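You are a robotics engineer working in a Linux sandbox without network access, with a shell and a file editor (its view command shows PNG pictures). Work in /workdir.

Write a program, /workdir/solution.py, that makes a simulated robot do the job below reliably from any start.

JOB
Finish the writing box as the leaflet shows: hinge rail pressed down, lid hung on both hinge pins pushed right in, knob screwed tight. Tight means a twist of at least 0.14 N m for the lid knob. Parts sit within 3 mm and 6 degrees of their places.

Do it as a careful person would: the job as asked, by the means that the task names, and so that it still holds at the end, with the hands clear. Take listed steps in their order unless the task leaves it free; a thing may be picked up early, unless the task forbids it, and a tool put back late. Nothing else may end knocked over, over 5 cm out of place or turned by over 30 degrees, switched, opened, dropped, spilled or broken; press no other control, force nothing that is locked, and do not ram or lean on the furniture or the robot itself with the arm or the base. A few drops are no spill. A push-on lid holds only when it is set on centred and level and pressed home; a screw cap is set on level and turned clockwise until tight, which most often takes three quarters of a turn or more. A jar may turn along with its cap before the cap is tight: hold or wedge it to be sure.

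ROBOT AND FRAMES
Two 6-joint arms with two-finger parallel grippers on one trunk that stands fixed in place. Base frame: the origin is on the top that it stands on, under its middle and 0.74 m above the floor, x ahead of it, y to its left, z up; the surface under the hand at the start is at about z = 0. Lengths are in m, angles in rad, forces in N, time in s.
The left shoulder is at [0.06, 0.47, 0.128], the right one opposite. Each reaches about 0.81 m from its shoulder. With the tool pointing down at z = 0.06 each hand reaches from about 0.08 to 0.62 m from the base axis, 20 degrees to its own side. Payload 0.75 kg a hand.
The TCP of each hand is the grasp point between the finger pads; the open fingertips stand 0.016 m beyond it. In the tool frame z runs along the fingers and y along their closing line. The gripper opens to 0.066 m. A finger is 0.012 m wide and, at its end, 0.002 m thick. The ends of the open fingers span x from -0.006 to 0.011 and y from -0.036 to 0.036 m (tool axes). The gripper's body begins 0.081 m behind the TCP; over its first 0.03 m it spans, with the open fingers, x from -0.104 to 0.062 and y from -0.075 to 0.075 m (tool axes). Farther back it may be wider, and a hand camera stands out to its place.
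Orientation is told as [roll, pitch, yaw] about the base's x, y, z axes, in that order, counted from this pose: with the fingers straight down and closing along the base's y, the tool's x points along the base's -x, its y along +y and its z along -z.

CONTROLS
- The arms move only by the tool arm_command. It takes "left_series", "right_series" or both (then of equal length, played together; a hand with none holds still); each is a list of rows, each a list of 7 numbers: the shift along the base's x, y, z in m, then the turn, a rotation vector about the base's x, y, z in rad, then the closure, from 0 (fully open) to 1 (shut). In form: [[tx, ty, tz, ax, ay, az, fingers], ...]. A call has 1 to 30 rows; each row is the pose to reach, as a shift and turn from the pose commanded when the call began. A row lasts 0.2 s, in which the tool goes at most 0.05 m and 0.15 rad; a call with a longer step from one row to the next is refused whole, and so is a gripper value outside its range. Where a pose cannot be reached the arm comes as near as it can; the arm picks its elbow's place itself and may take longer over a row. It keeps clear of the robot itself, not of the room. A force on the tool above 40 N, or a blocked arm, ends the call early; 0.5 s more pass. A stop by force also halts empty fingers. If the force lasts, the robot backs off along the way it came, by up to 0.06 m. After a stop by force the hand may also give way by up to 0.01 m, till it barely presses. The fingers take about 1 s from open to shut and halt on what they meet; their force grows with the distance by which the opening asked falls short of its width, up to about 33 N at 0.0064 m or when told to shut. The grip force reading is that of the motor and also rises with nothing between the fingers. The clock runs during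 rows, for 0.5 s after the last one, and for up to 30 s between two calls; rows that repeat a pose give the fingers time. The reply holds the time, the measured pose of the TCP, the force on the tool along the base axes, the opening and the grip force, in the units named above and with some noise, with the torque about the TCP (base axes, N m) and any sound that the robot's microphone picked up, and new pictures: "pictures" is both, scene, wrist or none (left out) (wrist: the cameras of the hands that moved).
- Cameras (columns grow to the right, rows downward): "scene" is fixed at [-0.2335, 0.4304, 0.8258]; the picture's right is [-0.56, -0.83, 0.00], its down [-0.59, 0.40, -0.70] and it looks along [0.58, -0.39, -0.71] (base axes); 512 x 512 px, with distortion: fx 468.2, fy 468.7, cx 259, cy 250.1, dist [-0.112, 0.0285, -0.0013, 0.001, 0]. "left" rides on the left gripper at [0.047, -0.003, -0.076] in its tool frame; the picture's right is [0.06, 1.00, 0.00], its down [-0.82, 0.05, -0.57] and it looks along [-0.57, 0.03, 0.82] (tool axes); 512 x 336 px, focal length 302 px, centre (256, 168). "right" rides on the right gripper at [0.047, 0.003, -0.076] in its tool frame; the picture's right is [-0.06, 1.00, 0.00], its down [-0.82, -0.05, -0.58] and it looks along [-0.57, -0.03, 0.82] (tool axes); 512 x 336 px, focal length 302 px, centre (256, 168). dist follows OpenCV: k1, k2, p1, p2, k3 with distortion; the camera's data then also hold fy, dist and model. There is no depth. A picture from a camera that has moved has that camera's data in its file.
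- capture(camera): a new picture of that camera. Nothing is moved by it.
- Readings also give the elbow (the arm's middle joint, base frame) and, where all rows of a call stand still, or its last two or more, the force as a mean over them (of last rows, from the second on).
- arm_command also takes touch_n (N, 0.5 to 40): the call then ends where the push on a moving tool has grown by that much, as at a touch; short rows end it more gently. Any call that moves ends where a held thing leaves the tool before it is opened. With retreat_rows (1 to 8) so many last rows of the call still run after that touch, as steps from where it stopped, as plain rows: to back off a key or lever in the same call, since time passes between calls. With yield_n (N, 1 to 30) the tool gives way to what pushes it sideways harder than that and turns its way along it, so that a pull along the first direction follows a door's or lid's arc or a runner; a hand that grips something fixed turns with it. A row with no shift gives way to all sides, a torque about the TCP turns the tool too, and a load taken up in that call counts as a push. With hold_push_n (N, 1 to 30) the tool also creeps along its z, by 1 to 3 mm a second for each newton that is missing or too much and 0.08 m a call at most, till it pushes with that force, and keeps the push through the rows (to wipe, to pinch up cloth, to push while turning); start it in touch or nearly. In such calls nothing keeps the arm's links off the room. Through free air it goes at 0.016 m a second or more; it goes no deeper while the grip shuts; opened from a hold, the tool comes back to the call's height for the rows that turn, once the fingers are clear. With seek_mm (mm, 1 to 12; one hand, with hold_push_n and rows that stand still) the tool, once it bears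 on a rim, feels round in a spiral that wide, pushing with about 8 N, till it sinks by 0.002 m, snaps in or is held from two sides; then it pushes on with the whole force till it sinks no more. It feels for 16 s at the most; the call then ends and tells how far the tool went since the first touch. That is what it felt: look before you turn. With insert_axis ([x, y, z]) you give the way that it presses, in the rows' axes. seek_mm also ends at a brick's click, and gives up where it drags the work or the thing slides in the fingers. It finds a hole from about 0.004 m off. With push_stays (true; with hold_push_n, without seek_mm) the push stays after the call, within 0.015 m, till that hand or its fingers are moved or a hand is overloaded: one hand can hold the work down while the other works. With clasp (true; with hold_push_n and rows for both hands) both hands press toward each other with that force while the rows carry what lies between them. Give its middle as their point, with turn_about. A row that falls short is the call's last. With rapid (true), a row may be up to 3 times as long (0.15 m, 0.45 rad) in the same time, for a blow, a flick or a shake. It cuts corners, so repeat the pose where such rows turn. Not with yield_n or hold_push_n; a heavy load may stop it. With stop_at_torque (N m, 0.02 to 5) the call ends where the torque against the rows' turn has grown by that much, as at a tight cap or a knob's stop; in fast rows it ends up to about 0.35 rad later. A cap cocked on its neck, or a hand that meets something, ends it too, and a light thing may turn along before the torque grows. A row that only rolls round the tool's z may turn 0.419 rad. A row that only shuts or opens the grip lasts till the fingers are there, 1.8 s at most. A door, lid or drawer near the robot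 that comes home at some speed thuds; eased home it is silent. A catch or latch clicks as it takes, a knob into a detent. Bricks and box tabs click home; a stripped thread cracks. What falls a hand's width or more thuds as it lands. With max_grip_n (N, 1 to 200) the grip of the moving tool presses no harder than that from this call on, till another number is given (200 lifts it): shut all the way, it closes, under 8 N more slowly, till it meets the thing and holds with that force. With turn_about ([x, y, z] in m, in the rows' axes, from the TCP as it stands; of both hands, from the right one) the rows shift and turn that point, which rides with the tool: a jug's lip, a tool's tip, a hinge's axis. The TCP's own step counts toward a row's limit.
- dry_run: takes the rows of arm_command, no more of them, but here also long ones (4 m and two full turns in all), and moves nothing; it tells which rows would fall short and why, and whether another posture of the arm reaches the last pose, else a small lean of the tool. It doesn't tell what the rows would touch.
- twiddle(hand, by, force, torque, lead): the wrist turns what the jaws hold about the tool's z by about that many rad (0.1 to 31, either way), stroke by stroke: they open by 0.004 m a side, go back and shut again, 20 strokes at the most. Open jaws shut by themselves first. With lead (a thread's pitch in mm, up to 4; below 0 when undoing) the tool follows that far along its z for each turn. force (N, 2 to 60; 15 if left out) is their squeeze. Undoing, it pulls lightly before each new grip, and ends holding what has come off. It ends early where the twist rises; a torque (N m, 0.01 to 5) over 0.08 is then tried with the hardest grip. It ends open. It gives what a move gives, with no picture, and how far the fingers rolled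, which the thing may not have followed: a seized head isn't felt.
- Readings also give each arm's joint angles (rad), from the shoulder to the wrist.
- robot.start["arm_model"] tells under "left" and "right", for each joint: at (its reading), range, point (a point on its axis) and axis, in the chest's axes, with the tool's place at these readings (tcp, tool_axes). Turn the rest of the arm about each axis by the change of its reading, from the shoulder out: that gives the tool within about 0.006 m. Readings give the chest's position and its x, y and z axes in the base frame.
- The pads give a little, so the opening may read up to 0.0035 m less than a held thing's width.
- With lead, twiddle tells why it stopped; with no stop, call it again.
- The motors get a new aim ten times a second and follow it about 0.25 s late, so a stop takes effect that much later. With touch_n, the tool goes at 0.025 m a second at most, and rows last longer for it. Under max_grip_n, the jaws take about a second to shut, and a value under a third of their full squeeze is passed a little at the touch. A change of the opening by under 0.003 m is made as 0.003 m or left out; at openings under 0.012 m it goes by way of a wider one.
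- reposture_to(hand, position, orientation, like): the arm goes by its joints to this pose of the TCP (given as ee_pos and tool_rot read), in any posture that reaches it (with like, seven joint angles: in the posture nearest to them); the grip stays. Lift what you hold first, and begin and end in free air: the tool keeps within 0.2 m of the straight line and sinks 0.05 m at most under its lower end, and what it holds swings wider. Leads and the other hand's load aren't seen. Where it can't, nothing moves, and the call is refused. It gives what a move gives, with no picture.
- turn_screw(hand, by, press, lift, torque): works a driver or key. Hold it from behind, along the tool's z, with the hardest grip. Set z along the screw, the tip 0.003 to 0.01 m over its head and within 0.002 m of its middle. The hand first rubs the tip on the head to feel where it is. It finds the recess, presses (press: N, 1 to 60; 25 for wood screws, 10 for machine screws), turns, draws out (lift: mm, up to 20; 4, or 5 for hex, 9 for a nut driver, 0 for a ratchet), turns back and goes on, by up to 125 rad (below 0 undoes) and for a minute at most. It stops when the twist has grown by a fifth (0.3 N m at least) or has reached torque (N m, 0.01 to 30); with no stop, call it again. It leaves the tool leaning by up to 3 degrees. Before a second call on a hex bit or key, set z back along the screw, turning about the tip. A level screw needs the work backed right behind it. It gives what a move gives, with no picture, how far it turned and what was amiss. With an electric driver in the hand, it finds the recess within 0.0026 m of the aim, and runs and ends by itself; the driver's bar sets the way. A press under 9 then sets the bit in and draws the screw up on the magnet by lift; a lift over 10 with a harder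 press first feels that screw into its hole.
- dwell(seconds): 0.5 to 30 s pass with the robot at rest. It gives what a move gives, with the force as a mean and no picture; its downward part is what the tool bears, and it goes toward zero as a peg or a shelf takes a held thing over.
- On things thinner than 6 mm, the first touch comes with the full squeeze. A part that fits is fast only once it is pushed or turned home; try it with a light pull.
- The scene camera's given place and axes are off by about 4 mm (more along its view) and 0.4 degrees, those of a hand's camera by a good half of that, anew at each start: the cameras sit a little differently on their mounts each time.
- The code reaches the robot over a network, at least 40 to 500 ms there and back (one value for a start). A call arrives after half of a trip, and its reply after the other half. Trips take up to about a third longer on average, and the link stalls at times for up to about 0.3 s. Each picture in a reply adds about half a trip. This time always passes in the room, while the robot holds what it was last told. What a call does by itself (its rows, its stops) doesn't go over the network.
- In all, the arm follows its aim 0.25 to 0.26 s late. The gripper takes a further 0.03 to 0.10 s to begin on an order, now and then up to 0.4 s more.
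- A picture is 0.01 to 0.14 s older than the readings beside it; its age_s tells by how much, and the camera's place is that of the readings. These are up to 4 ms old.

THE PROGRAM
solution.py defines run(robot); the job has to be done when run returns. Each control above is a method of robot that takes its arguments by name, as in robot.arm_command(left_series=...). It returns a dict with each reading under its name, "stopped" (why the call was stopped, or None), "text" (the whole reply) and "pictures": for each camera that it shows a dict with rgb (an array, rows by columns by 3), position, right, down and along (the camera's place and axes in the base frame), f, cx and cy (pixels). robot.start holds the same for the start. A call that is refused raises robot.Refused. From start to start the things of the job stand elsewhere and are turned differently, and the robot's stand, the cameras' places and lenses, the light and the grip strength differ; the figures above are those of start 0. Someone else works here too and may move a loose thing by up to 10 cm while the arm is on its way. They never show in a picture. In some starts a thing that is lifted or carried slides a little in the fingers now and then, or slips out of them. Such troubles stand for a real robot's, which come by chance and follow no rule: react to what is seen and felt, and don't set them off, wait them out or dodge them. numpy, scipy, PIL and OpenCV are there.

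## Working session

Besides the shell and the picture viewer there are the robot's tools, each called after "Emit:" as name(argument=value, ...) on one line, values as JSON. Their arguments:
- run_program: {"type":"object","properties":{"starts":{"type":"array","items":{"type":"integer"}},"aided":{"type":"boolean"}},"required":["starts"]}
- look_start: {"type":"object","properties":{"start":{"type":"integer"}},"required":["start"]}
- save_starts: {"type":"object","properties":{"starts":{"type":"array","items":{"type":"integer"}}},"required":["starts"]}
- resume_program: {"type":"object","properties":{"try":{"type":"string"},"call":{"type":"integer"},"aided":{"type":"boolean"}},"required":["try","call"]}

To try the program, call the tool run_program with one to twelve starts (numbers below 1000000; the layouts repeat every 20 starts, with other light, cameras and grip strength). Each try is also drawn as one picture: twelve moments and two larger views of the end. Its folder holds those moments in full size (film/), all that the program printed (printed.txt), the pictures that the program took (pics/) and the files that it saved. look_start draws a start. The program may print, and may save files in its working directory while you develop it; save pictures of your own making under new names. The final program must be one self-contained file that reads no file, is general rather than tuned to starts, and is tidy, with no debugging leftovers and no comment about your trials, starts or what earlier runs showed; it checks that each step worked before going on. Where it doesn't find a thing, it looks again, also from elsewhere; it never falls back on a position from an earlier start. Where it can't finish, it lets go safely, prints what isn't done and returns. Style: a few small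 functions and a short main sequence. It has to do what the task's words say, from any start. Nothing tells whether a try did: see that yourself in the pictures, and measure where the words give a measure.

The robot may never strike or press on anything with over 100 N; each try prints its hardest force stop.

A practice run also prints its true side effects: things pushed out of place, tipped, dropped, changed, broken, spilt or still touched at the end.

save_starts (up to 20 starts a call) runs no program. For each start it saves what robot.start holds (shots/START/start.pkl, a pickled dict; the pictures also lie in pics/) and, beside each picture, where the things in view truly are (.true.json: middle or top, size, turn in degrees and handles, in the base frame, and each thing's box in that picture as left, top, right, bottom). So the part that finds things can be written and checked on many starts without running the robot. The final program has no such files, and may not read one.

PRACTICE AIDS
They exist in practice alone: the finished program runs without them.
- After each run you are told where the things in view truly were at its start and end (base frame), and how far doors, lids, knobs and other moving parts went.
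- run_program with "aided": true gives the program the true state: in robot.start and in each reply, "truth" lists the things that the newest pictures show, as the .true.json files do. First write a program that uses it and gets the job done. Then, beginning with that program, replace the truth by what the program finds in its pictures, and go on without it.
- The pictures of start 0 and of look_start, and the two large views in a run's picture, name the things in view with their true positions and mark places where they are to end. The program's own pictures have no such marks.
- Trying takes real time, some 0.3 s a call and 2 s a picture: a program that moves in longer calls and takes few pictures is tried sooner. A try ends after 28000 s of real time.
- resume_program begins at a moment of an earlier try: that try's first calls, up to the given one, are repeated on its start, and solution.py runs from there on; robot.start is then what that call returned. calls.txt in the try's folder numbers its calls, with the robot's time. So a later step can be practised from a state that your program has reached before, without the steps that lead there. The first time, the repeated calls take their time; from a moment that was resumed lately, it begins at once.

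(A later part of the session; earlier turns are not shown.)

```bash
cd /workdir; cat src/00_head.py src/10_solid.py src/20_model.py src/25_parts.py
```

```text
"""Assembles the writing box: partition, hinge rail, lid, hinge pins, knob and pen rest.

Everything is located by fitting the edges of 3-D models to the pictures. Lengths are in
millimetres; "the board's frame" has its origin on the table under the middle of the parts board.
"""
from dataclasses import dataclass

import cv2
import numpy as np
from scipy.ndimage import maximum_filter1d
from scipy.spatial import ConvexHull
from scipy.spatial.transform import Rotation

DEG = np.pi / 180


# ---------------------------------------------------------------- poses

def pose(xyz=(0, 0, 0), turn=(0, 0, 0)):
    """4 x 4 pose from a shift and a rotation vector."""
    matrix = np.eye(4)
    matrix[:3, :3] = Rotation.from_rotvec(turn).as_matrix()
    matrix[:3, 3] = xyz
    return matrix


def shift(x=0.0, y=0.0, z=0.0):
    return pose((x, y, z))


def spin(axis, degrees):
    return pose(turn=np.eye(3)["xyz".index(axis)] * degrees * DEG)


def inv(matrix):
    return np.linalg.inv(matrix)


def six(matrix):
    """Shift and rotation vector of a pose."""
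    return np.r_[matrix[:3, 3], Rotation.from_matrix(matrix[:3, :3]).as_rotvec()]


def between(start, end):
    """Shift and turn from one pose to another, along the axes that both are given in."""
    return np.r_[end[:3, 3] - start[:3, 3], Rotation.from_matrix(end[:3, :3] @ start[:3, :3].T).as_rotvec()]


def moved(start, step):
    """The inverse of between()."""
    end = pose(turn=step[3:]) @ start
    end[:3, 3] = start[:3, 3] + step[:3]
    return end


def apply(matrix, points):
    return np.asarray(points, float) @ matrix[:3, :3].T + matrix[:3, 3]


def unit(vectors):
    return vectors / (np.linalg.norm(vectors, axis=-1, keepdims=True) + 1e-12)


def spread(mm, degrees, placed=np.eye(4)):
    """Covariance along a pose's own axes, from standard deviations (one number, or one for each axis of its parent)."""
    turn = np.kron(np.eye(2), placed[:3, :3])
    return turn.T @ np.diag(np.r_[np.broadcast_to(mm, 3), np.broadcast_to(degrees, 3) * DEG] ** 2) @ turn


DOWN = np.diag([-1.0, 1, -1, 1])


def hand_at(xyz, yaw=0.0, lean=0.0):
    """A hand's pose: at yaw 0 its camera faces along x; leaning points the fingers that way."""
    return shift(*xyz) @ spin("z", yaw) @ spin("y", -lean) @ DOWN


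def pads_at(xyz, yaw, lean):
    """The pose of a hand that holds a point near the ends of its pads."""
    return hand_at(xyz, yaw, lean) @ shift(-2.5, 0, -10)


def tips_at(xyz, yaw, lean):
    """The pose of a hand whose fingertips reach down to a point."""
    return shift(z=5 * abs(np.sin(lean * DEG))) @ hand_at(xyz, yaw, lean) @ shift(-3.1, 0, -15.6)


def eye_at(target, yaw, dip, distance):
    """The pose of a hand whose camera looks at a point, dip degrees downward."""
    return hand_at(target, yaw, 55 - dip) @ shift(0.57 * distance - 47, 0, 76 - 0.82 * distance)


# ---------------------------------------------------------------- shapes

COLOURS = {"table": (105, 135, 155), "board": (98, 70, 62), "wood": (235, 185, 115), "pine": (250, 220, 160),
           "grey": (150, 150, 132), "steel": (185, 182, 178), "brass": (215, 165, 60), "yellow": (245, 205, 70),
           "red": (160, 82, 50), "hole": (50, 36, 28), "finger": (42, 39, 37), "unknown": (1, 1, 1)}
MATERIALS = list(COLOURS)
PALETTE = np.array(list(COLOURS.values()), float)
UNKNOWN, BRASS = MATERIALS.index("unknown"), MATERIALS.index("brass")


class Solid:
    """The convex hull of some points, with its faces and its edges."""

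    def __init__(self, points, material):
        self.points = points = np.array(points, float)
        self.material = MATERIALS.index(material)
        hull = ConvexHull(points)
        self.planes = hull.equations[np.unique(hull.equations.round(4) + 0.0, axis=0, return_index=True)[1]]
        self.centre = (points.min(0) + points.max(0)) / 2
        self.radius = np.linalg.norm(points - self.centre, axis=1).max()
        normals = hull.equations[:, :3]
        self.edges = [(*points[np.delete(hull.simplices[face], corner)], normals[face], normals[other])
                      for face, others in enumerate(hull.neighbors) for corner, other in enumerate(others)
                      if face < other and normals[face] @ normals[other] < 0.9995]


def block(material, xs, ys, zs):
    return Solid([(x, y, z) for x in xs for y in ys for z in zs], material)


def lathe(material, axis, centre, profile, sides=24):
    """A turned solid; the profile lists (place along the axis, radius)."""
    angles = np.arange(sides) * 2 * np.pi / sides
    rings = [(r * np.cos(a), r * np.sin(a), along) for along, r in profile for a in angles]
    return Solid(np.roll(rings, "zxy".index(axis), axis=1) + centre, material)


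def rod(material, axis, centre, ends, radius, sides=24):
    return lathe(material, axis, centre, [(end, radius) for end in ends], sides)


class Shape:
    """Some solids, with points strewn along their edges."""

    def __init__(self, solids, spacing=1.0):
        self.solids = solids
        self.centres = np.array([solid.centre for solid in solids])
        self.radii = np.array([solid.radius for solid in solids])
        rows = []
        for index, solid in enumerate(solids):
            for a, b, first, second in solid.edges:
                length = np.linalg.norm(b - a)
                count = int(np.ceil(length / spacing))
                line = len(rows) if length > 3 else -1 - index
                rows += [np.r_[a + (b - a) * (k + 0.5) / count, (b - a) / count, first, second, line, index]
                         for k in range(count)]
        rows = np.array(rows).reshape(-1, 14)
        self.points, self.steps, self.first, self.second = np.split(rows[:, :12], 4, axis=1)
        self.line, self.solid = rows[:, 12:].T.astype(int)
        self.sharp = (self.first * self.second).sum(1) < 0.6
        self.corners = np.vstack([solid.points for solid in solids])
        self.probes = np.vstack([self.corners, self.points[::3]])
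        self.middle, self.size = (self.corners.min(0) + self.corners.max(0)) / 2, np.ptp(self.corners, axis=0).max()

    def distance(self, points, limit=30.0):
        """About how far the nearest of some points is from the shape, up to a limit; below zero if inside."""
        points = points[((points > self.corners.min(0) - limit) & (points < self.corners.max(0) + limit)).all(1)]
        for solid in self.solids:
            near = points[((points - solid.centre) ** 2).sum(1) < (solid.radius + max(limit, 0)) ** 2]
            limit = (near @ solid.planes[:, :3].T + solid.planes[:, 3]).max(1).min(initial=limit)
        return limit

    def outline(self, eye):
        """Indices of the edge points that face an eye or lie on the silhouette that it sees."""
        sight = eye - self.points
        first, second = (sight * self.first).sum(1) > 0, (sight * self.second).sum(1) > 0
        return np.flatnonzero((first != second) | (first & second & self.sharp))

    def cast(self, eye, rays):
        """Distance, material and normal where each unit ray first meets the shape."""
        distance, material, normal = np.full(len(rays), np.inf), np.zeros(len(rays), int), np.zeros((len(rays), 3))
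        offsets = self.centres - eye
        along = offsets @ rays.T
        near = (offsets ** 2).sum(1)[:, None] - along ** 2 < self.radii[:, None] ** 2
        for solid, chosen in zip(self.solids, near):
            chosen = np.flatnonzero(chosen)
            if len(chosen):
                slope = rays[chosen] @ solid.planes[:, :3].T + 1e-12
                reach = -(solid.planes[:, :3] @ eye + solid.planes[:, 3]) / slope
                entries = np.where(slope < 0, reach, -np.inf)
                face, entry = entries.argmax(1), entries.max(1)
                hit = (entry > 0) & (entry < np.where(slope > 0, reach, np.inf).min(1)) & (entry < distance[chosen])
                distance[chosen[hit]], material[chosen[hit]] = entry[hit], solid.material
                normal[chosen[hit]] = solid.planes[face[hit], :3]
        return distance, material, normal


class Frame:
    """A pose within a parent frame, its uncertainty along its own axes, and the shape that it carries."""

    def __init__(self, name, parent, placed, shape=None, cov=None):
        self.name, self.parent, self.pose, self.shape, self.cov = name, parent, placed, shape, cov

    def chain(self):
        return [self] + (self.parent.chain() if self.parent else [])

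    def world(self):
        return self.parent.world() @ self.pose if self.parent else self.pose

    def attach(self, parent):
        """Changes the parent without moving."""
        self.parent, self.pose = parent, inv(parent.world()) @ self.world()

    def gap(self, other):
        """About how far apart two frames' shapes are."""
        relative = inv(other.world()) @ self.world()
        return min(other.shape.distance(apply(relative, self.shape.probes)), self.shape.distance(apply(inv(relative), other.shape.probes)))


# ---------------------------------------------------------------- the things, each in its own frame

SIDES = (-1, 1)
BOARD_TOP, BOX_TOP, PLATE, HINGE_HEIGHT = 15.0, 65.0, 9.0, 14.5
HINGE = shift(-21.8, 0, BOX_TOP)  # where the rail and the lid meet, in the box's frame


def bench_shape():
    """Table, board, the box's stops and the holders of the loose parts."""
    table = block("table", (-600, 600), (-900, 900), (-20, 0))
    table.edges = []
    holders = [((x - 9, x + 9), (173, 215), 31) for x in (30.2, 90.2)]
    for k in SIDES:
        holders += [((-63, -27), (95.5 * k, 107.8 * k), 20.8), ((70.3, 110.2), (302.6 + 17.6 * k, 302.6 + 27.5 * k), 22.8),
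                    ((58.2, 106), (39 * k - 250, 51 * k - 250), 27), ((-75, -15), (39 * k - 250, 51 * k - 250), 35)]
        holders += [((x + 3 * k, x + 9 * k), (173, 215), 34.8) for x in (30.2, 90.2)]
        for j in SIDES:
            holders += [((60.5 * j - 45, 72.8 * j - 45), (52 * k, 82 * k), 20.8),
                        ((21 * j - 65, 39 * j - 65), (290.2 + 3.6 * k, 290.2 + 16 * k), 32.8)]
    return Shape([table, block("board", (-160, 160), (-360, 360), (0, BOARD_TOP))]
                 + [block("grey", xs, ys, (BOARD_TOP, top)) for xs, ys, top in holders], 1.5)


def leaflet_shape():
    """The room that the leaflet's stand may take behind the board."""
    return Shape([Solid([(x, y, z) for x, z in ((170, 0), (260, 270), (400, 270), (400, 0)) for y in (-350, 250)], "unknown")], 10)


def box_shape():
    """The box, in the board's frame."""
    walls = (BOARD_TOP, BOX_TOP)
    solids = [block("wood", (-105, 15), (-95, 95), (BOARD_TOP, 21))]
    for k in SIDES:
        solids += [block("wood", (-105, 15), (83 * k, 95 * k), walls), block("wood", (52 * k - 45, 60 * k - 45), (-95, 95), walls),
                   block("wood", (48 * k - 45, 60 * k - 45), (-95, 26.7), walls),
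                   block("wood", (48 * k - 45, 60 * k - 45), (33.3, 95), walls),
                   block("hole", (48.3 * k - 45, 52 * k - 45), (26.7, 33.3), (24, 64.7)),
                   lathe("wood", "z", (-2.2, 89 * k, 0), [(BOX_TOP, 2.3), (72, 2.3), (73, 1.8)])]
    return Shape(solids, 1.5)


def hinge_solids(side, spans):
    """Knuckles on both halves of the hinge line, with their leaves on the given side of it."""
    axis, solids = (0, 0, HINGE_HEIGHT), []
    for k in SIDES:
        solids.append(block("steel", (5.5 * side, 16 * side), (45.2 * k, 95 * k), (PLATE, PLATE + 1.1)))
        for a, b in spans:
            solids += [rod("steel", "y", axis, (a * k, b * k), 4.5), rod("hole", "y", axis, ((a - 0.05) * k, (b + 0.05) * k), 2.5)]
    return solids


def rail_shape():
    solids = [block("pine", (0.6, 36.5), (-95, 95), (0, PLATE))] + hinge_solids(1, [(45.3, 60.8), (79.3, 94.7)])
    for k in SIDES:
        solids += [rod("hole", "z", (19.6, 89 * k, 0), (1, PLATE + 0.05), 2.6),
                   lathe("wood", "z", (23.4, 26 * k, 0), [(PLATE, 2.3), (15, 2.3), (16, 1.8)])]
    return Shape(solids)


def lid_shape():
    apron = [(-91, PLATE), (-84, PLATE), (-84, 0), (-94.9, -17.3), (-87.3, -17.3)]
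    return Shape([block("pine", (-84, -0.6), (-95, 95), (0, PLATE)), Solid([(x, 95 * k, z) for x, z in apron for k in SIDES], "pine"),
                  rod("steel", "z", (-49.4, 0, 0), (PLATE, 19.5), 2)] + hinge_solids(-1, [(62, 78)]))


def partition_shape():
    return Shape([block("wood", (-51.5, 51.5), (-3, 3), (0, 42))])


def pin_shape():
    return Shape([lathe("brass", "y", (0, 0, 0), [(-49.2, 0.5), (-44.4, 2.3), (0, 2.3)]),
                  lathe("brass", "y", (0, 0, 0), [(0, 4.9), (11.4, 4.9), (14.6, 2.1)])], 0.7)


def knob_shape():
    return Shape([lathe("yellow", "z", (0, 0, 0), profile) for profile in (
        [(0, 8.2), (2.7, 8.2), (4.7, 6.7)], [(2.9, 6.7), (12.3, 6.7)], [(11.3, 8.9), (13.6, 13), (20.8, 13), (23, 11), (24, 7.2)])])


def rest_shape():
    return Shape([block("red", (-10, 10), (-40, 40), (0, 10))] + [block("red", (5 * k, 10 * k), (-40, 40), (0, 15)) for k in SIDES])


def finger_shape(side):
    """One finger of a shut gripper, and the room that its slide takes."""
    finger = [(x, y, 15.3) for x in (8.15, -1.9) for y in (0, 1.5)] + [(x, y, -62) for x in (23.7, -29.6) for y in (7.7, 35.4)]
    slide = [(x, y, z) for x, z in ((19, -41), (27, -46), (31, -55), (31, -80), (0, -80), (0, -41)) for y in (6, 36)]
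    return Shape([Solid(np.array(finger) * (1, side, 1), "finger"), Solid(np.array(slide) * (1, side, 1), "unknown")])


def hand_shape():
    """The room that the gripper's body, its bracket and the wrist take."""
    return Shape([block("unknown", *spans) for spans in (
        ((-34, 34), (-78, 78), (-112, -81)), ((-120, 0), (-28, 28), (-145, -92)), ((-35, 35), (-35, 35), (-240, -110)),
        ((30, 64), (-14, 14), (-92, -62)))], 4)


# ---------------------------------------------------------------- the parts: where they go and how they are handled

@dataclass(eq=False)
class Part(Frame):
    name: str
    shape: Shape
    side: int  # 1 if the left hand fits it, -1 if the right one
    seat: np.ndarray  # its place in the box's frame
    way: list  # shifts from the seat that lead it in
    marks: list  # points of it that have to be aligned
    tolerance: float  # how exactly, at the start of the way
    width: float  # between the fingers
    grasps: list  # poses of the hand in its frame, the best first
    post: np.ndarray  # pose in the box's frame from which the other hand watches
    rests: list  # the ways in which it can lie, as (axis, degrees)
    pinches: list  # where else it can be held: point, closing line and width
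    twins: list  # turns after which it looks the same
    pose = parent = cov = None  # until it is found
    plan = origin = None  # the grasps in which it is and will be held, and where it was taken from

    def lose(self):
        """Keeps the last known pose as a hint of where to look."""
        self.pose, self.parent = self.world(), None

    def centre(self):
        return apply(self.world(), self.shape.middle)


def upward(*heights):
    return [(0, 0, z) for z in heights]


def all_round(axis, step):
    return [spin(axis, degrees) for degrees in range(0, 360, step)]


def flips(middle):
    """Half turns about the three axes through a point."""
    return [shift(*middle) @ spin(axis, 180) @ inv(shift(*middle)) for axis in "zxy"]


def make_pin(name, side):
    return Part(name, pin_shape(), side, HINGE @ spin("z", 90 - 90 * side) @ shift(0, 94.7, HINGE_HEIGHT),
                way=[(0, y * side, 0) for y in (52, 46, 41, 35, 29, 23, 17, 12, 8, 4, 1, -2)],
                marks=[(0, -49, 0), (0, -20, 0)], tolerance=0.6, width=9.8,
                grasps=[pads_at((0, 8.5, 0), -90, 26)] + [tips_at((0, 8, -4.2), -90, lean) for lean in (20, 10, 30)],
                post=eye_at((-22, 115 * side, 80), 45 * side, 32, 200), rests=[("x", 3.3)],
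                pinches=[((0, 6, 0), "x", 9.8), ((0, -25, 0), "x", 4.6)], twins=all_round("y", 6))


def make_parts():
    partition = Part("partition", partition_shape(), 1, shift(-45, 30, 21), way=upward(46, 41, 36, 30, 22, 14, 7, 1, -5),
                     marks=[(-51, 0, 0), (51, 0, 0)], tolerance=0.4, width=6,
                     grasps=[hand_at((x, 0, 34), 0, lean) for lean in (0, 15, -15) for x in (-25, 0)],
                     post=eye_at((-45, 30, 65), 90, 30, 260), rests=[("x", 0), ("x", 90)],
                     pinches=[((x, 0, 21), "z", 42) for x in (0, 12, 24)] + [((x, 0, 33), "y", 6) for x in (0, 25, 43)],
                     twins=[np.eye(4)] + flips((0, 0, 21)))
    rail = Part("hinge rail", rail_shape(), -1, HINGE, way=upward(11, 6, 3, 0, -3, -6),
                marks=[(19.6, -89, 0), (19.6, 89, 0)], tolerance=0.45, width=36,
                grasps=[hand_at((18.5, 0, 18), yaw, lean) for yaw, lean in ((90, 25), (90, 12), (90, 0), (-90, -20), (-90, -8))],
                post=eye_at((-10, 70, 70), -90, 35, 230), rests=[("y", 0), ("y", 165), ("y", 90)],
                pinches=[pinch for y in (0, 38, -38) for pinch in (((18.5, y, 4.5), "x", 36), ((8, y, 4.5), "z", 9), ((29, y, 4.5), "z", 9))],
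                twins=[np.eye(4)])
    lid = Part("lid", lid_shape(), -1, HINGE, way=[(-11, 0, 4)] + [(x, 0, -1.5) for x in (-11, -7, -3, 0, 3)],
               marks=[(0, -70, 0), (0, 70, 0)], tolerance=0.6, width=4.5,
               grasps=[pads_at((-49.4, 0, 16), 60 + turn, lean) for turn in (0, 20, -20, 40, 60, -40, 80, -60, 100, 120, -80, 140)
                       for lean in (12, 0, -12, 20)],
               post=eye_at((-30, 70, 75), -90, 40, 230), rests=[("y", 0), ("y", 11), ("y", 180)],
               pinches=[((x, y, 4.5), "z", 9) for x, y in ((-45, 83), (-45, -83), (-12, 0))] + [((-89.5, 0, -9), "x", 8)]
               + [((-49.4, 0, 14), axis, 4.5) for axis in "xy"],
               twins=[np.eye(4)])
    knob = Part("knob", knob_shape(), 1, HINGE @ shift(-49.4, 0, PLATE), way=upward(14, 9, 5, 2, -1, -3),
                marks=[(0, 0, 0), (0, 0, 24)], tolerance=0.5, width=25.5,
                grasps=[hand_at((0, 0, 22), yaw, lean) for lean in (10, 20, 30, 40, 50) for yaw in (-70, -90)],
                post=eye_at((-71, 0, 85), 70, 20, 270), rests=[("x", 0), ("x", 180), ("x", 72)],
                pinches=[((0, 0, 17), "y", 25.5), ((0, 0, 2), "y", 16)], twins=all_round("z", 15))
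    rest = Part("pen rest", rest_shape(), 1, HINGE @ shift(23.4, 0, PLATE), way=upward(10, 5, 2, -1, -4, -7),
                marks=[(0, -26, 0), (0, 26, 0)], tolerance=0.45, width=20,
                grasps=[tips_at((0, 0, 1.5), -90, lean) for lean in (20, 30, 10)],
                post=eye_at((2, 0, 80), 55, 22, 270), rests=[("y", 0), ("y", 90), ("y", 180)],
                pinches=[((0, y, 7.5), axis, width) for y in (0, 28) for axis, width in (("x", 20), ("z", 15))], twins=all_round("z", 180))
    return [partition, rail, lid, make_pin("left pin", 1), make_pin("right pin", -1), knob, rest]
```

```bash
cd /workdir; cat src/30_vision.py src/40_arm.py
```

```text
# ---------------------------------------------------------------- fitting shapes to pictures

def features(rgb):
    """Two hues and a brightness, little changed by shade."""
    logs = np.log(np.maximum(rgb, 0) + 14.0)
    return logs @ np.array([[2.0, 0, 0.2], [-2.0, 2.0, 0.3], [0, -2.0, 0.1]], np.float32)


class View:
    """A picture and the frame of the camera that took it (x right, y down, z along)."""

    def __init__(self, frame, picture):
        self.frame, self.hands, self.balance = frame, [], None
        self.rgb = cv2.GaussianBlur(picture["rgb"].astype(np.float32), (0, 0), 0.6)
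        self.focal = np.array([picture["f"], picture.get("fy", picture["f"])])
        self.centre = np.array([picture["cx"], picture["cy"]]) - 0.5
        self.dist = np.array(picture.get("dist", np.zeros(5)), float)
        self.size = np.array(self.rgb.shape[1::-1])

    def distort(self, xy):
        if not self.dist.any():
            return xy
        k1, k2, p1, p2, k3 = self.dist
        x, y = xy[..., 0], xy[..., 1]
        r2 = x * x + y * y
        bulge = 1 + np.minimum(r2, 1) * (k1 + np.minimum(r2, 1) * (k2 + np.minimum(r2, 1) * k3))
        return np.stack([x * bulge + 2 * p1 * x * y + p2 * (r2 + 2 * x * x),
                         y * bulge + 2 * p2 * x * y + p1 * (r2 + 2 * y * y)], -1)

    def pixels(self, points, placed=np.eye(4)):
        local = apply(inv(self.frame.world()) @ placed, points)
        return self.distort(local[..., :2] / np.maximum(local[..., 2:], 1.0)) * self.focal + self.centre

    def rays(self, pixels):
        wanted = xy = (np.asarray(pixels, float) - self.centre) / self.focal
        for _ in range(4):
            xy = xy + wanted - self.distort(xy)
        return unit(np.c_[xy, np.ones(len(xy))]) @ self.frame.world()[:3, :3].T

    def eye(self):
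        return self.frame.world()[:3, 3]

    def on_level(self, pixels, z):
        """Where the rays through some pixels meet a horizontal plane."""
        rays = self.rays(pixels)
        return self.eye() + rays * (z - self.eye()[2]) / np.minimum(rays[:, 2:], -1e-3)

    def inside(self, pixels, margin=4):
        return ((pixels > margin) & (pixels < self.size - 1 - margin)).all(-1)

    def sample(self, pixels):
        pixels = pixels.astype(np.float32)
        return cv2.remap(self.rgb, pixels[..., 0], pixels[..., 1], cv2.INTER_CUBIC, borderMode=cv2.BORDER_REPLICATE)

    def palette(self, bodies):
        """The features of each material under this picture's light, judged by the board and the wood in it."""
        if self.balance is None:
            grid = np.stack(np.meshgrid(*(np.arange(4, size, 8) for size in self.size)), -1).reshape(-1, 2)
            material = cast(bodies + self.hands, self.eye(), self.rays(grid))[1]
            known = np.isin(material, [MATERIALS.index(name) for name in ("board", "wood", "pine")])
            offsets = features(self.rgb[grid[:, 1], grid[:, 0]]) - features(PALETTE[material])
            self.balance = np.median(offsets[known], axis=0) if known.any() else 0
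        return features(PALETTE) + self.balance


def cast(bodies, eye, rays):
    """Distance, material and normal where each ray first meets one of the bodies."""
    distance, material, normal = np.full(len(rays), np.inf), np.full(len(rays), UNKNOWN), np.zeros((len(rays), 3))
    for body in bodies:
        placed = body.world()
        far, kind, facing = body.shape.cast(apply(inv(placed), eye), rays @ placed[:3, :3])
        hit = far < distance
        distance[hit], material[hit], normal[hit] = far[hit], kind[hit], facing[hit] @ placed[:3, :3].T
    return distance, material, normal


def tint(views, bodies, part):
    """How far, from 0 to 1, a part's pixels have its own colour rather than that of what lies behind it."""
    shape, others, votes = part.shape, [body for body in bodies if body is not part], []
    points = (0.6 * shape.points + 0.4 * shape.centres[shape.solid])[::len(shape.points) // 400 + 1]
    for view in views:
        pixels, palette = view.pixels(points, part.world()), view.palette(others)
        (near, own, _), (far, behind, _) = (cast(some, view.eye(), view.rays(pixels)) for some in ([part], others + view.hands))
        change = palette[own] - palette[behind]
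        vote = ((features(view.sample(pixels[None])[0]) - palette[behind]) * change).sum(1) / ((change ** 2).sum(1) + 1e-9)
        votes.extend(vote[view.inside(pixels) & (near < far) & (behind != UNKNOWN) & (np.linalg.norm(change, axis=1) > 0.4)])
    return np.clip(votes, 0, 1).mean() if len(votes) > 8 else 0.6


class Edges:
    """The edge points of some bodies that should show in a view, and the contrast expected across them."""

    def __init__(self, view, bodies, wanted, gap=3.0):
        self.view = view
        columns = zip(*(self.strew(body, bodies.index(body), gap) for body in wanted))
        self.owner, self.index, self.line, self.points, self.pixels, self.normal = map(np.concatenate, columns)
        offsets = np.array([0, -2.2, -0.8, 0.8, 2.2])[:, None, None]
        rays = view.rays((self.pixels + offsets * self.normal).reshape(-1, 2))
        distance, material, facing = (a.reshape(5, len(self.pixels), *a.shape[1:]) for a in cast(bodies + view.hands, view.eye(), rays))
        shaded = distance > distance[2:4].min(0) + 4
        colour = features(PALETTE[material] * (0.7 + 0.3 * facing[..., 2:]) * (1 - 0.22 * shaded[..., None]))
        self.contrast = colour[3] - colour[2]
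        self.glint = (material[3] == BRASS).astype(int) - (material[2] == BRASS)
        depth = np.linalg.norm(self.points - view.eye(), axis=1)
        keep = ((distance[0] > depth - 0.4) & (distance.min(0) > 0.85 * depth) & (material[1:] != UNKNOWN).all(0)
                & (material[1] == material[2]) & (material[3] == material[4])
                & (np.linalg.norm(self.contrast, axis=1) > 0.1) & ((material[2] != BRASS) | (material[3] != BRASS)))
        for name in ("owner", "index", "line", "points", "pixels", "normal", "contrast", "glint"):
            setattr(self, name, getattr(self, name)[keep])
        _, group, counts = np.unique(self.owner * 1000003 + self.line, return_inverse=True, return_counts=True)
        self.weight = 1 / (2 + counts[group] * gap / 15)

    def strew(self, body, owner, gap):
        """Edge points of one body, about gap pixels apart."""
        view, shape, placed = self.view, body.shape, body.world()
        index = shape.outline(apply(inv(placed), view.eye()))
        pixels = view.pixels(shape.points[index], placed)
        index, pixels = index[view.inside(pixels)], pixels[view.inside(pixels)]
        along = view.pixels(shape.points[index] + shape.steps[index], placed) - pixels
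        passed = np.cumsum(np.minimum(np.linalg.norm(along, axis=1) / gap, 1)).astype(int)
        keep = np.diff(passed, prepend=0) > 0
        index, normal = index[keep], unit(along[keep])[:, ::-1] * (-1, 1)
        return np.full(len(index), owner), index, shape.line[index], apply(placed, shape.points[index]), pixels[keep], normal

    def measure(self, reach, count=5):
        """The likeliest places of each edge along its normal, up to reach pixels off, and their strengths."""
        stride = 0.5 if reach < 8 else 1.0
        steps = np.arange(-reach - 2, reach + 2.1, stride)
        line = self.pixels[:, None] + steps[:, None] * self.normal[:, None]
        tangent = (self.normal[:, ::-1] * (1, -1))[:, None]
        rgb = np.mean([self.view.sample(line + side * tangent) for side in (-1.5, 0, 1.5)], axis=0)
        slope = np.linalg.norm(np.gradient(rgb, stride, axis=1), axis=2)
        colour, near = features(rgb), int(2.5 / stride)
        padded = np.pad(colour, ((0, 0), (near, near), (0, 0)), "edge")
        agrees = np.max([(unit(change) * unit(self.contrast)[:, None]).sum(2) * 1.6
                         for change in (np.gradient(colour, axis=1), padded[:, 2 * near:] - padded[:, :-2 * near])], axis=0)
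        brighter = self.glint[:, None] * np.gradient(rgb[..., :2].sum(2), axis=1) > 0
        agrees = np.maximum(agrees.clip(0, 1), brighter) * slope / (maximum_filter1d(slope, 2 * near + 1) + 1e-6)
        relative = slope / (0.05 * rgb.mean(2) + 4)
        before, peak, after = slope[:, :-2], slope[:, 1:-1], slope[:, 2:]
        strength = (agrees * relative ** 2 / (relative ** 2 + 1))[:, 1:-1] * (peak > before) * (peak >= after)
        strength *= self.view.inside(line[:, 1:-1], 1.5)
        place = steps[1:-1] + stride * 0.5 * (after - before) / np.maximum(2 * peak - before - after, 1e-6)
        best = np.argsort(-strength * np.exp(-0.5 * (steps[1:-1] / (reach + 2)) ** 2), axis=1)[:, :count]
        self.strength = np.take_along_axis(strength, best, 1)
        self.place = np.where(self.strength > 0, np.take_along_axis(place, best, 1), 1e3)

    def jacobian(self, bodies, free):
        """How far each edge point moves along its normal as the free frames move."""
        camera = self.view.frame.world()
        local = apply(inv(camera), self.points)
        scaled = self.normal * self.view.focal / local[:, 2:]
        pull = np.c_[scaled, -(scaled * local[:, :2]).sum(1) / local[:, 2]] @ camera[:3, :3].T
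        blocks = []
        for frame in free:
            placed = frame.world()
            sign = np.array([frame in body.chain() for body in bodies], int) - (frame in self.view.frame.chain())
            twist = np.cross(self.points - placed[:3, 3], pull)
            blocks.append(np.c_[pull @ placed[:3, :3], twist @ placed[:3, :3]] * sign[self.owner, None])
        return np.hstack(blocks)


def match(place, strength, moves, sigma):
    """How well each candidate place agrees with the edge points after they have moved."""
    return strength * np.exp(-0.5 * ((place - moves[..., None]) / sigma) ** 2)


def anneal(jacobian, place, strength, weight, mean, cov, rng):
    """Searches a wide prior for the step that puts most edge points on edges."""
    chosen = rng.permutation(len(place))[:350]
    jacobian, place, strength = (a[chosen].astype(np.float32) for a in (jacobian, place, strength))
    weight = np.sqrt(weight[chosen]) * np.sqrt(len(weight) / len(chosen))
    root, information = np.linalg.cholesky(cov), inv(cov)
    wide = np.sqrt(np.median(((jacobian @ root) ** 2).sum(1)))
    steps = mean[None]
    for scale in (1.2, 0.6, 0.35, 0.2, 0.1):
        tries = steps[rng.integers(len(steps), size=600)] + scale * rng.normal(size=(600, len(mean))) @ root.T
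        steps = np.vstack([steps, tries])
        fits = match(place, strength, (steps @ jacobian.T).astype(np.float32), max(1.5, 0.35 * scale * wide)).max(2) @ weight
        steps = steps[np.argsort(0.5 * (((steps - mean) @ information) * (steps - mean)).sum(1) - fits)[:15]]
    return steps[0]


def settle(jacobian, place, strength, weight, mean, cov, step, sigmas):
    """Refines a step by robust least squares; returns it with its covariance."""
    information = inv(cov)
    for sigma in sigmas:
        odds = match(place, strength, jacobian @ step, sigma)
        total = odds.sum(1) + 1e-9
        trust = weight * total / (total + 0.15) * np.minimum(total, 1) ** 0.5 / (0.5 * sigma) ** 2
        normal = jacobian.T @ (jacobian * trust[:, None]) + information
        step = np.linalg.solve(normal, jacobian.T @ (trust * (odds * place).sum(1) / total) + information @ mean)
    return step, inv(normal)


def fit(views, bodies, free, wanted=None, rounds=3, seed=0):
    """Moves the free frames until the wanted bodies' edges lie on the pictures' edges.

    Returns, for each view and wanted body, how many of its edge points were found and looked for.
    """
    wanted = wanted or bodies
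    rng = np.random.default_rng(seed)
    priors = [frame.pose for frame in free]
    cov = np.zeros((6 * len(free), 6 * len(free)))
    for k, frame in enumerate(free):
        cov[6 * k:6 * k + 6, 6 * k:6 * k + 6] = frame.cov
    doubt, tally = cov, {}
    for stage in range(rounds):
        seen = [edges for edges in (Edges(view, bodies, wanted) for view in views) if len(edges.pixels)]
        if not seen:
            return {}
        jacobian = np.vstack([edges.jacobian(bodies, free) for edges in seen])
        wide = np.sqrt(np.percentile(((jacobian @ doubt) * jacobian).sum(1), 90))
        for edges in seen:
            edges.measure(int(np.clip(3 * wide, 3 if stage == rounds - 1 else 7, 60)))
        found = [np.concatenate([getattr(edges, name) for edges in seen]) for name in ("place", "strength", "weight")]
        mean = np.concatenate([six(inv(frame.pose) @ prior) for frame, prior in zip(free, priors)])
        step = anneal(jacobian, *found, mean, cov, rng) if stage == 0 and wide > 2.5 else np.zeros(len(mean))
        sigmas = np.geomspace(*((4, 1.5), (2.5, 0.9), (1.2, 0.7))[min(stage, 1) + (stage == rounds - 1)], 8)
        step, posterior = settle(jacobian, *found, mean, cov, step, sigmas)
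        doubt = posterior + 0.02 * cov
        for frame, part in zip(free, step.reshape(-1, 6)):
            frame.pose = frame.pose @ pose(part[:3], part[3:])
    for k, frame in enumerate(free):
        frame.cov = posterior[6 * k:6 * k + 6, 6 * k:6 * k + 6]
    agreement = np.minimum(2 * match(*found[:2], jacobian @ step, 1.2).max(1), 1)
    for edges, good in zip(seen, np.split(agreement, np.cumsum([len(edges.pixels) for edges in seen]))):
        for owner in np.unique(edges.owner):
            tally[edges.view, bodies[owner]] = np.array([good[edges.owner == owner].sum(), (edges.owner == owner).sum()])
    return tally


# ---------------------------------------------------------------- the arms

JOINTS = [0, 1, 3, 4, 5, 6]
MARGINS = np.array([0.1, 0.08, 0.5, 1.4, 0.08, 0.25])  # kept from the ends of the joints' ranges
WIDE = 66.0
STIFFNESS = np.array([110, 330, 330, 50, 130, 30]) * 1000.0  # N mm for each rad


class Trouble(Exception):
    """A step did not go as it should."""


def camera_pose(picture):
    placed = shift(*np.array(picture["position"]) * 1000)
    placed[:3, :3] = Rotation.from_matrix(np.array([picture[axis] for axis in ("right", "down", "along")]).T).as_matrix()
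    return placed


def line(start, end, pace):
    """Poses from start to end, pace millimetres (or as many times 3 mrad) apart."""
    step = between(start, end)
    count = int(np.ceil(max(np.linalg.norm(step[:3]), np.linalg.norm(step[3:]) / 0.003, 1e-6) / pace))
    return [moved(start, step * k / count) for k in range(1, count + 1)]


class Arm:
    """One arm with its hand, its camera, and what has been learnt about its joints."""

    def __init__(self, cell, side, sign):
        self.cell, self.side, self.sign = cell, side, sign
        start = cell.robot.start
        model, chest = start["arm_model"][side], np.array(start["chest position"])
        self.zero, self.limits = np.array(model["at"])[JOINTS], np.array(model["range"])[JOINTS]
        self.pivots, self.axes = (np.array(model["point"])[JOINTS] + chest) * 1000, unit(np.array(model["axis"])[JOINTS])
        self.tool = shift(*(model["tcp"] + chest) * 1000)
        self.tool[:3, :3] = Rotation.from_matrix(np.array(model["tool_axes"]).T).as_matrix()
        self.drag = np.array([(0, play) for play in (4, 11, 6, 3, 3, 2.5)]) / 1000  # each joint's sag and play
        self.drag_cov = np.tile(np.diag([0.006, 0.003]) ** 2, (6, 1, 1))
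        self.hand = Frame(side + " hand", None, np.eye(4), hand_shape(), spread(10, 3.5))
        self.fingers = [Frame("finger", self.hand, np.eye(4), finger_shape(k)) for k in SIDES]
        self.joints, self.closure = self.zero, 0.0
        self.forget()
        self.read(start)
        self.aim = self.reading
        self.camera = Frame(side, self.hand, inv(self.reading) @ camera_pose(start["pictures"][side]), cov=spread(2, 0.2))

    @property
    def other(self):
        return self.cell.arm(-self.sign)

    def forward(self, joints):
        """The tool's pose and its Jacobian."""
        placed, pivots, axes = np.eye(4), [], []
        turns = Rotation.from_rotvec(self.axes * (joints - self.zero)[:, None]).as_matrix()
        for pivot, axis, turn in zip(self.pivots, self.axes, turns):
            pivots.append(apply(placed, pivot))
            axes.append(placed[:3, :3] @ axis)
            placed = placed @ np.block([[turn, (pivot - turn @ pivot)[:, None]], [0, 0, 0, 1]])
        placed = placed @ self.tool
        return placed, np.c_[np.cross(axes, placed[:3, 3] - pivots), axes].T

    def inverse(self, target, joints):
        for _ in range(30):
            placed, jacobian = self.forward(joints)
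            step = np.linalg.solve(jacobian, between(placed, target))
            joints = joints + step / max(1, np.abs(step).max() / 0.3)
            if np.abs(step).max() < 1e-4:
                break
        return joints

    def solve(self, target):
        """The joint angles for a pose with the elbow up and the wrist unwound, or None if it is out of reach."""
        out = target[:3, 3] - 200 * target[:3, 2] - self.pivots[0]
        if np.hypot(*out[:2]) < 90 or np.linalg.norm(out) > 640:
            return None
        seed = np.array([-np.arctan2(out[1], out[0]), 0.2, 1.4, 0, 1.54, 0])
        seed[5] = between(self.forward(seed)[0], target)[5]
        joints = self.inverse(target, seed)
        joints[5] = (joints[5] + np.pi) % (2 * np.pi) - np.pi
        inside = (joints > self.limits[:, 0] + MARGINS).all() and (joints < self.limits[:, 1] - MARGINS).all()
        return joints if inside and np.abs(between(self.forward(joints)[0], target)).max() < 0.01 else None

    def read(self, reply):
        """Takes in a reply's readings; the farther the joints went, the less sure the hand's true pose."""
        value = {key[len(self.side) + 1:]: np.array(item) for key, item in reply.items() if key.startswith(self.side + "_")}
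        self.reading = shift(*value["ee_pos"] * 1000) @ pose(turn=Rotation.from_euler("xyz", value["tool_rot"]).as_rotvec()) @ DOWN
        joints = self.inverse(self.reading, value["joint angles"][JOINTS])
        travel, self.joints = np.linalg.norm(joints - self.joints), joints
        self.residue, self.roamed = self.offset + (self.residue - self.offset) * np.exp(-travel ** 2), self.roamed + travel
        self.hand.pose = moved(self.forward(joints + self.bias)[0], self.residue)
        self.hand.cov = self.hand.cov + spread(3.5, 1.2) * min(travel, 1.0) ** 1.5 + spread(0.15, 0.05)
        self.drag_cov += np.diag([0.005 ** 2, 0.001 ** 2]) * min(travel, 1.0) + np.diag([0.0004, 0.0001]) ** 2
        self.opening, self.force = 1000 * float(value["opening"]), value.get("mean force", value["ft_force"])
        for finger, k in zip(self.fingers, SIDES):
            finger.pose = shift(y=k * self.opening / 2)

    def forget(self):
        """Knows nothing of the errors of the readings: each joint's bias, the stand's offset, and a residue that holds near by."""
        self.bias, self.offset, self.residue, self.roamed = np.zeros(6), np.zeros(6), np.zeros(6), 1.0
        self.error_cov = np.diag(np.r_[np.repeat((1, 3), 3) * DEG, np.repeat((5, 0.1 * DEG), 3)] ** 2)

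    def rebias(self):
        """Learns about those errors from the hand's fitted pose."""
        placed, jacobian = self.forward(self.joints + self.bias)
        rows = np.c_[jacobian, np.eye(6)]
        gain = self.error_cov @ rows.T @ inv(rows @ self.error_cov @ rows.T + spread(2, 0.3) / np.clip(self.roamed, 0.02, 1))
        step = gain @ between(moved(placed, self.offset), self.hand.pose)
        self.bias, self.offset, self.error_cov = self.bias + step[:6], self.offset + step[6:], self.error_cov - gain @ rows @ self.error_cov
        self.residue, self.roamed = between(self.forward(self.joints + self.bias)[0], self.hand.pose), 0.0

    def send(self, aims, **options):
        """Commands some poses (as the readings give them) in turn; returns why the arm stopped, if it did."""
        for first in range(0, len(aims), 30):
            rows = [np.r_[between(self.aim, aim) / (1000, 1000, 1000, 1, 1, 1), self.closure].tolist() for aim in aims[first:first + 30]]
            reply = self.cell.call("arm_command", **{self.side + "_series": rows}, **options)
            self.aim = self.reading if reply["stopped"] else aims[first:first + 30][-1]
            if reply["stopped"]:
                return reply["stopped"]
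            if "out of reach" in reply["text"]:
                self.aim = self.forward(self.joints - self.drag[:, 0])[0]
                return "out of reach"

    def glide(self, *waypoints, pace=30, free=True):
        """Takes the hand through the waypoints on straight lines, each joint's aim leading it by its friction."""
        path, last = [self.joints], self.hand.pose
        for waypoint in waypoints:
            for placed in line(last, waypoint, pace):
                path.append(self.inverse(moved(placed, -self.residue), path[-1] + self.bias) - self.bias)
            last = waypoint
        sag, play = self.drag.T
        ways = np.clip(np.diff(path, axis=0) / 0.0005, -1, 1)
        aims = [path[0] + ways[0] * play, *(path[1:] + ways * play)] + [path[-1] + ways[-1] * play] * 2 + [path[-1]]
        aims = [self.forward(aim - sag)[0] for aim in aims]
        stopped = self.send(line(self.aim, aims[0], 40) + aims[1:])
        if stopped:
            raise Trouble(f"the {self.side} arm stopped: {stopped}")
        if free and np.linalg.norm(self.force) > 15 and np.linalg.norm(between(self.hand.pose, last)[:3]) > 7:
            raise Trouble(f"the {self.side} hand has met something")
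        if free:
            self.learn(ways[-1], self.joints - path[-1])

    def learn(self, ways, errors):
        """Updates each joint's sag and play from how far it came to rest from its goal."""
        for j, (way, error) in enumerate(zip(ways, errors)):
            if abs(way) > 0.9:
                row = np.array([1, -way])
                gain = self.drag_cov[j] @ row / (row @ self.drag_cov[j] @ row + 0.002 ** 2)
                self.drag[j] += gain * error
                self.drag_cov[j] -= np.outer(gain, row @ self.drag_cov[j])
        self.drag[:, 1] = np.clip(self.drag[:, 1], 0.001, 0.04)

    def go(self, *waypoints, within=3.0, pace=30, points=((0, 0, 0), (60, 0, 0), (0, 60, 0))):
        """Glides, then corrects until some points of the hand rest within so many millimetres of their goal."""
        self.glide(*waypoints, pace=pace)
        for attempt in range(12):
            errors = (apply(self.hand.pose, points) - apply(waypoints[-1], points)) * (1, 1, 0.7)
            if np.linalg.norm(errors, axis=1).max() < within * (1 + attempt / 15):
                break
            self.glide(waypoints[-1], pace=pace)

    def travel(self, target, level=135, within=3.0):
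        """Goes up to a level, across with the wrist turning the way that it can, and down to a pose."""
        start, end = (shift(z=max(level - placed[2, 3], 0)) @ placed for placed in (self.hand.pose, target))
        joints = self.solve(target)
        if joints is None:
            raise Trouble(f"the {self.side} arm cannot reach where it has to")
        middle = self.forward((self.joints + joints) / 2)[0]
        middle[:3, 3] = (start[:3, 3] + end[:3, 3]) / 2
        if np.linalg.norm(between(start, end)[:3]) > 120:
            self.glide(start, middle, pace=35)
            self.go(end, target, within=within, pace=35)
        else:
            self.go(start, middle, end, target, within=within, pace=35)

    def push(self, force, point=(0, 0, 0), rows=4):
        """Leans on what the hand touches, with a force (N, base axes) at one of its points."""
        placed, jacobian = self.forward(self.joints + self.bias)
        bend = jacobian.T @ np.r_[force, np.cross(placed[:3, :3] @ point, force)] / STIFFNESS
        sag, play = self.drag.T
        aim = self.forward(self.joints + bend + np.clip(bend / 0.002, -1, 1) * play - sag)[0]
        return self.send(line(self.aim, aim, 4) + [aim] * rows)

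    def relax(self):
        """Stops leaning on anything."""
        self.send(line(self.aim, self.forward(self.joints - self.drag[:, 0])[0], 8))

    def twiddle(self, **options):
        """Turns what is between the fingers; tells whether the twist stopped it."""
        reply = self.cell.call("twiddle", hand=self.side, **options)
        self.aim, self.closure = self.forward(self.joints - self.drag[:, 0])[0], 1 - min(self.opening / WIDE, 1)
        return "twist" in (reply["stopped"] or "")

    def grip(self, opening, **options):
        self.closure = 1 - opening / WIDE
        self.send([self.aim] * 3, **options)
```

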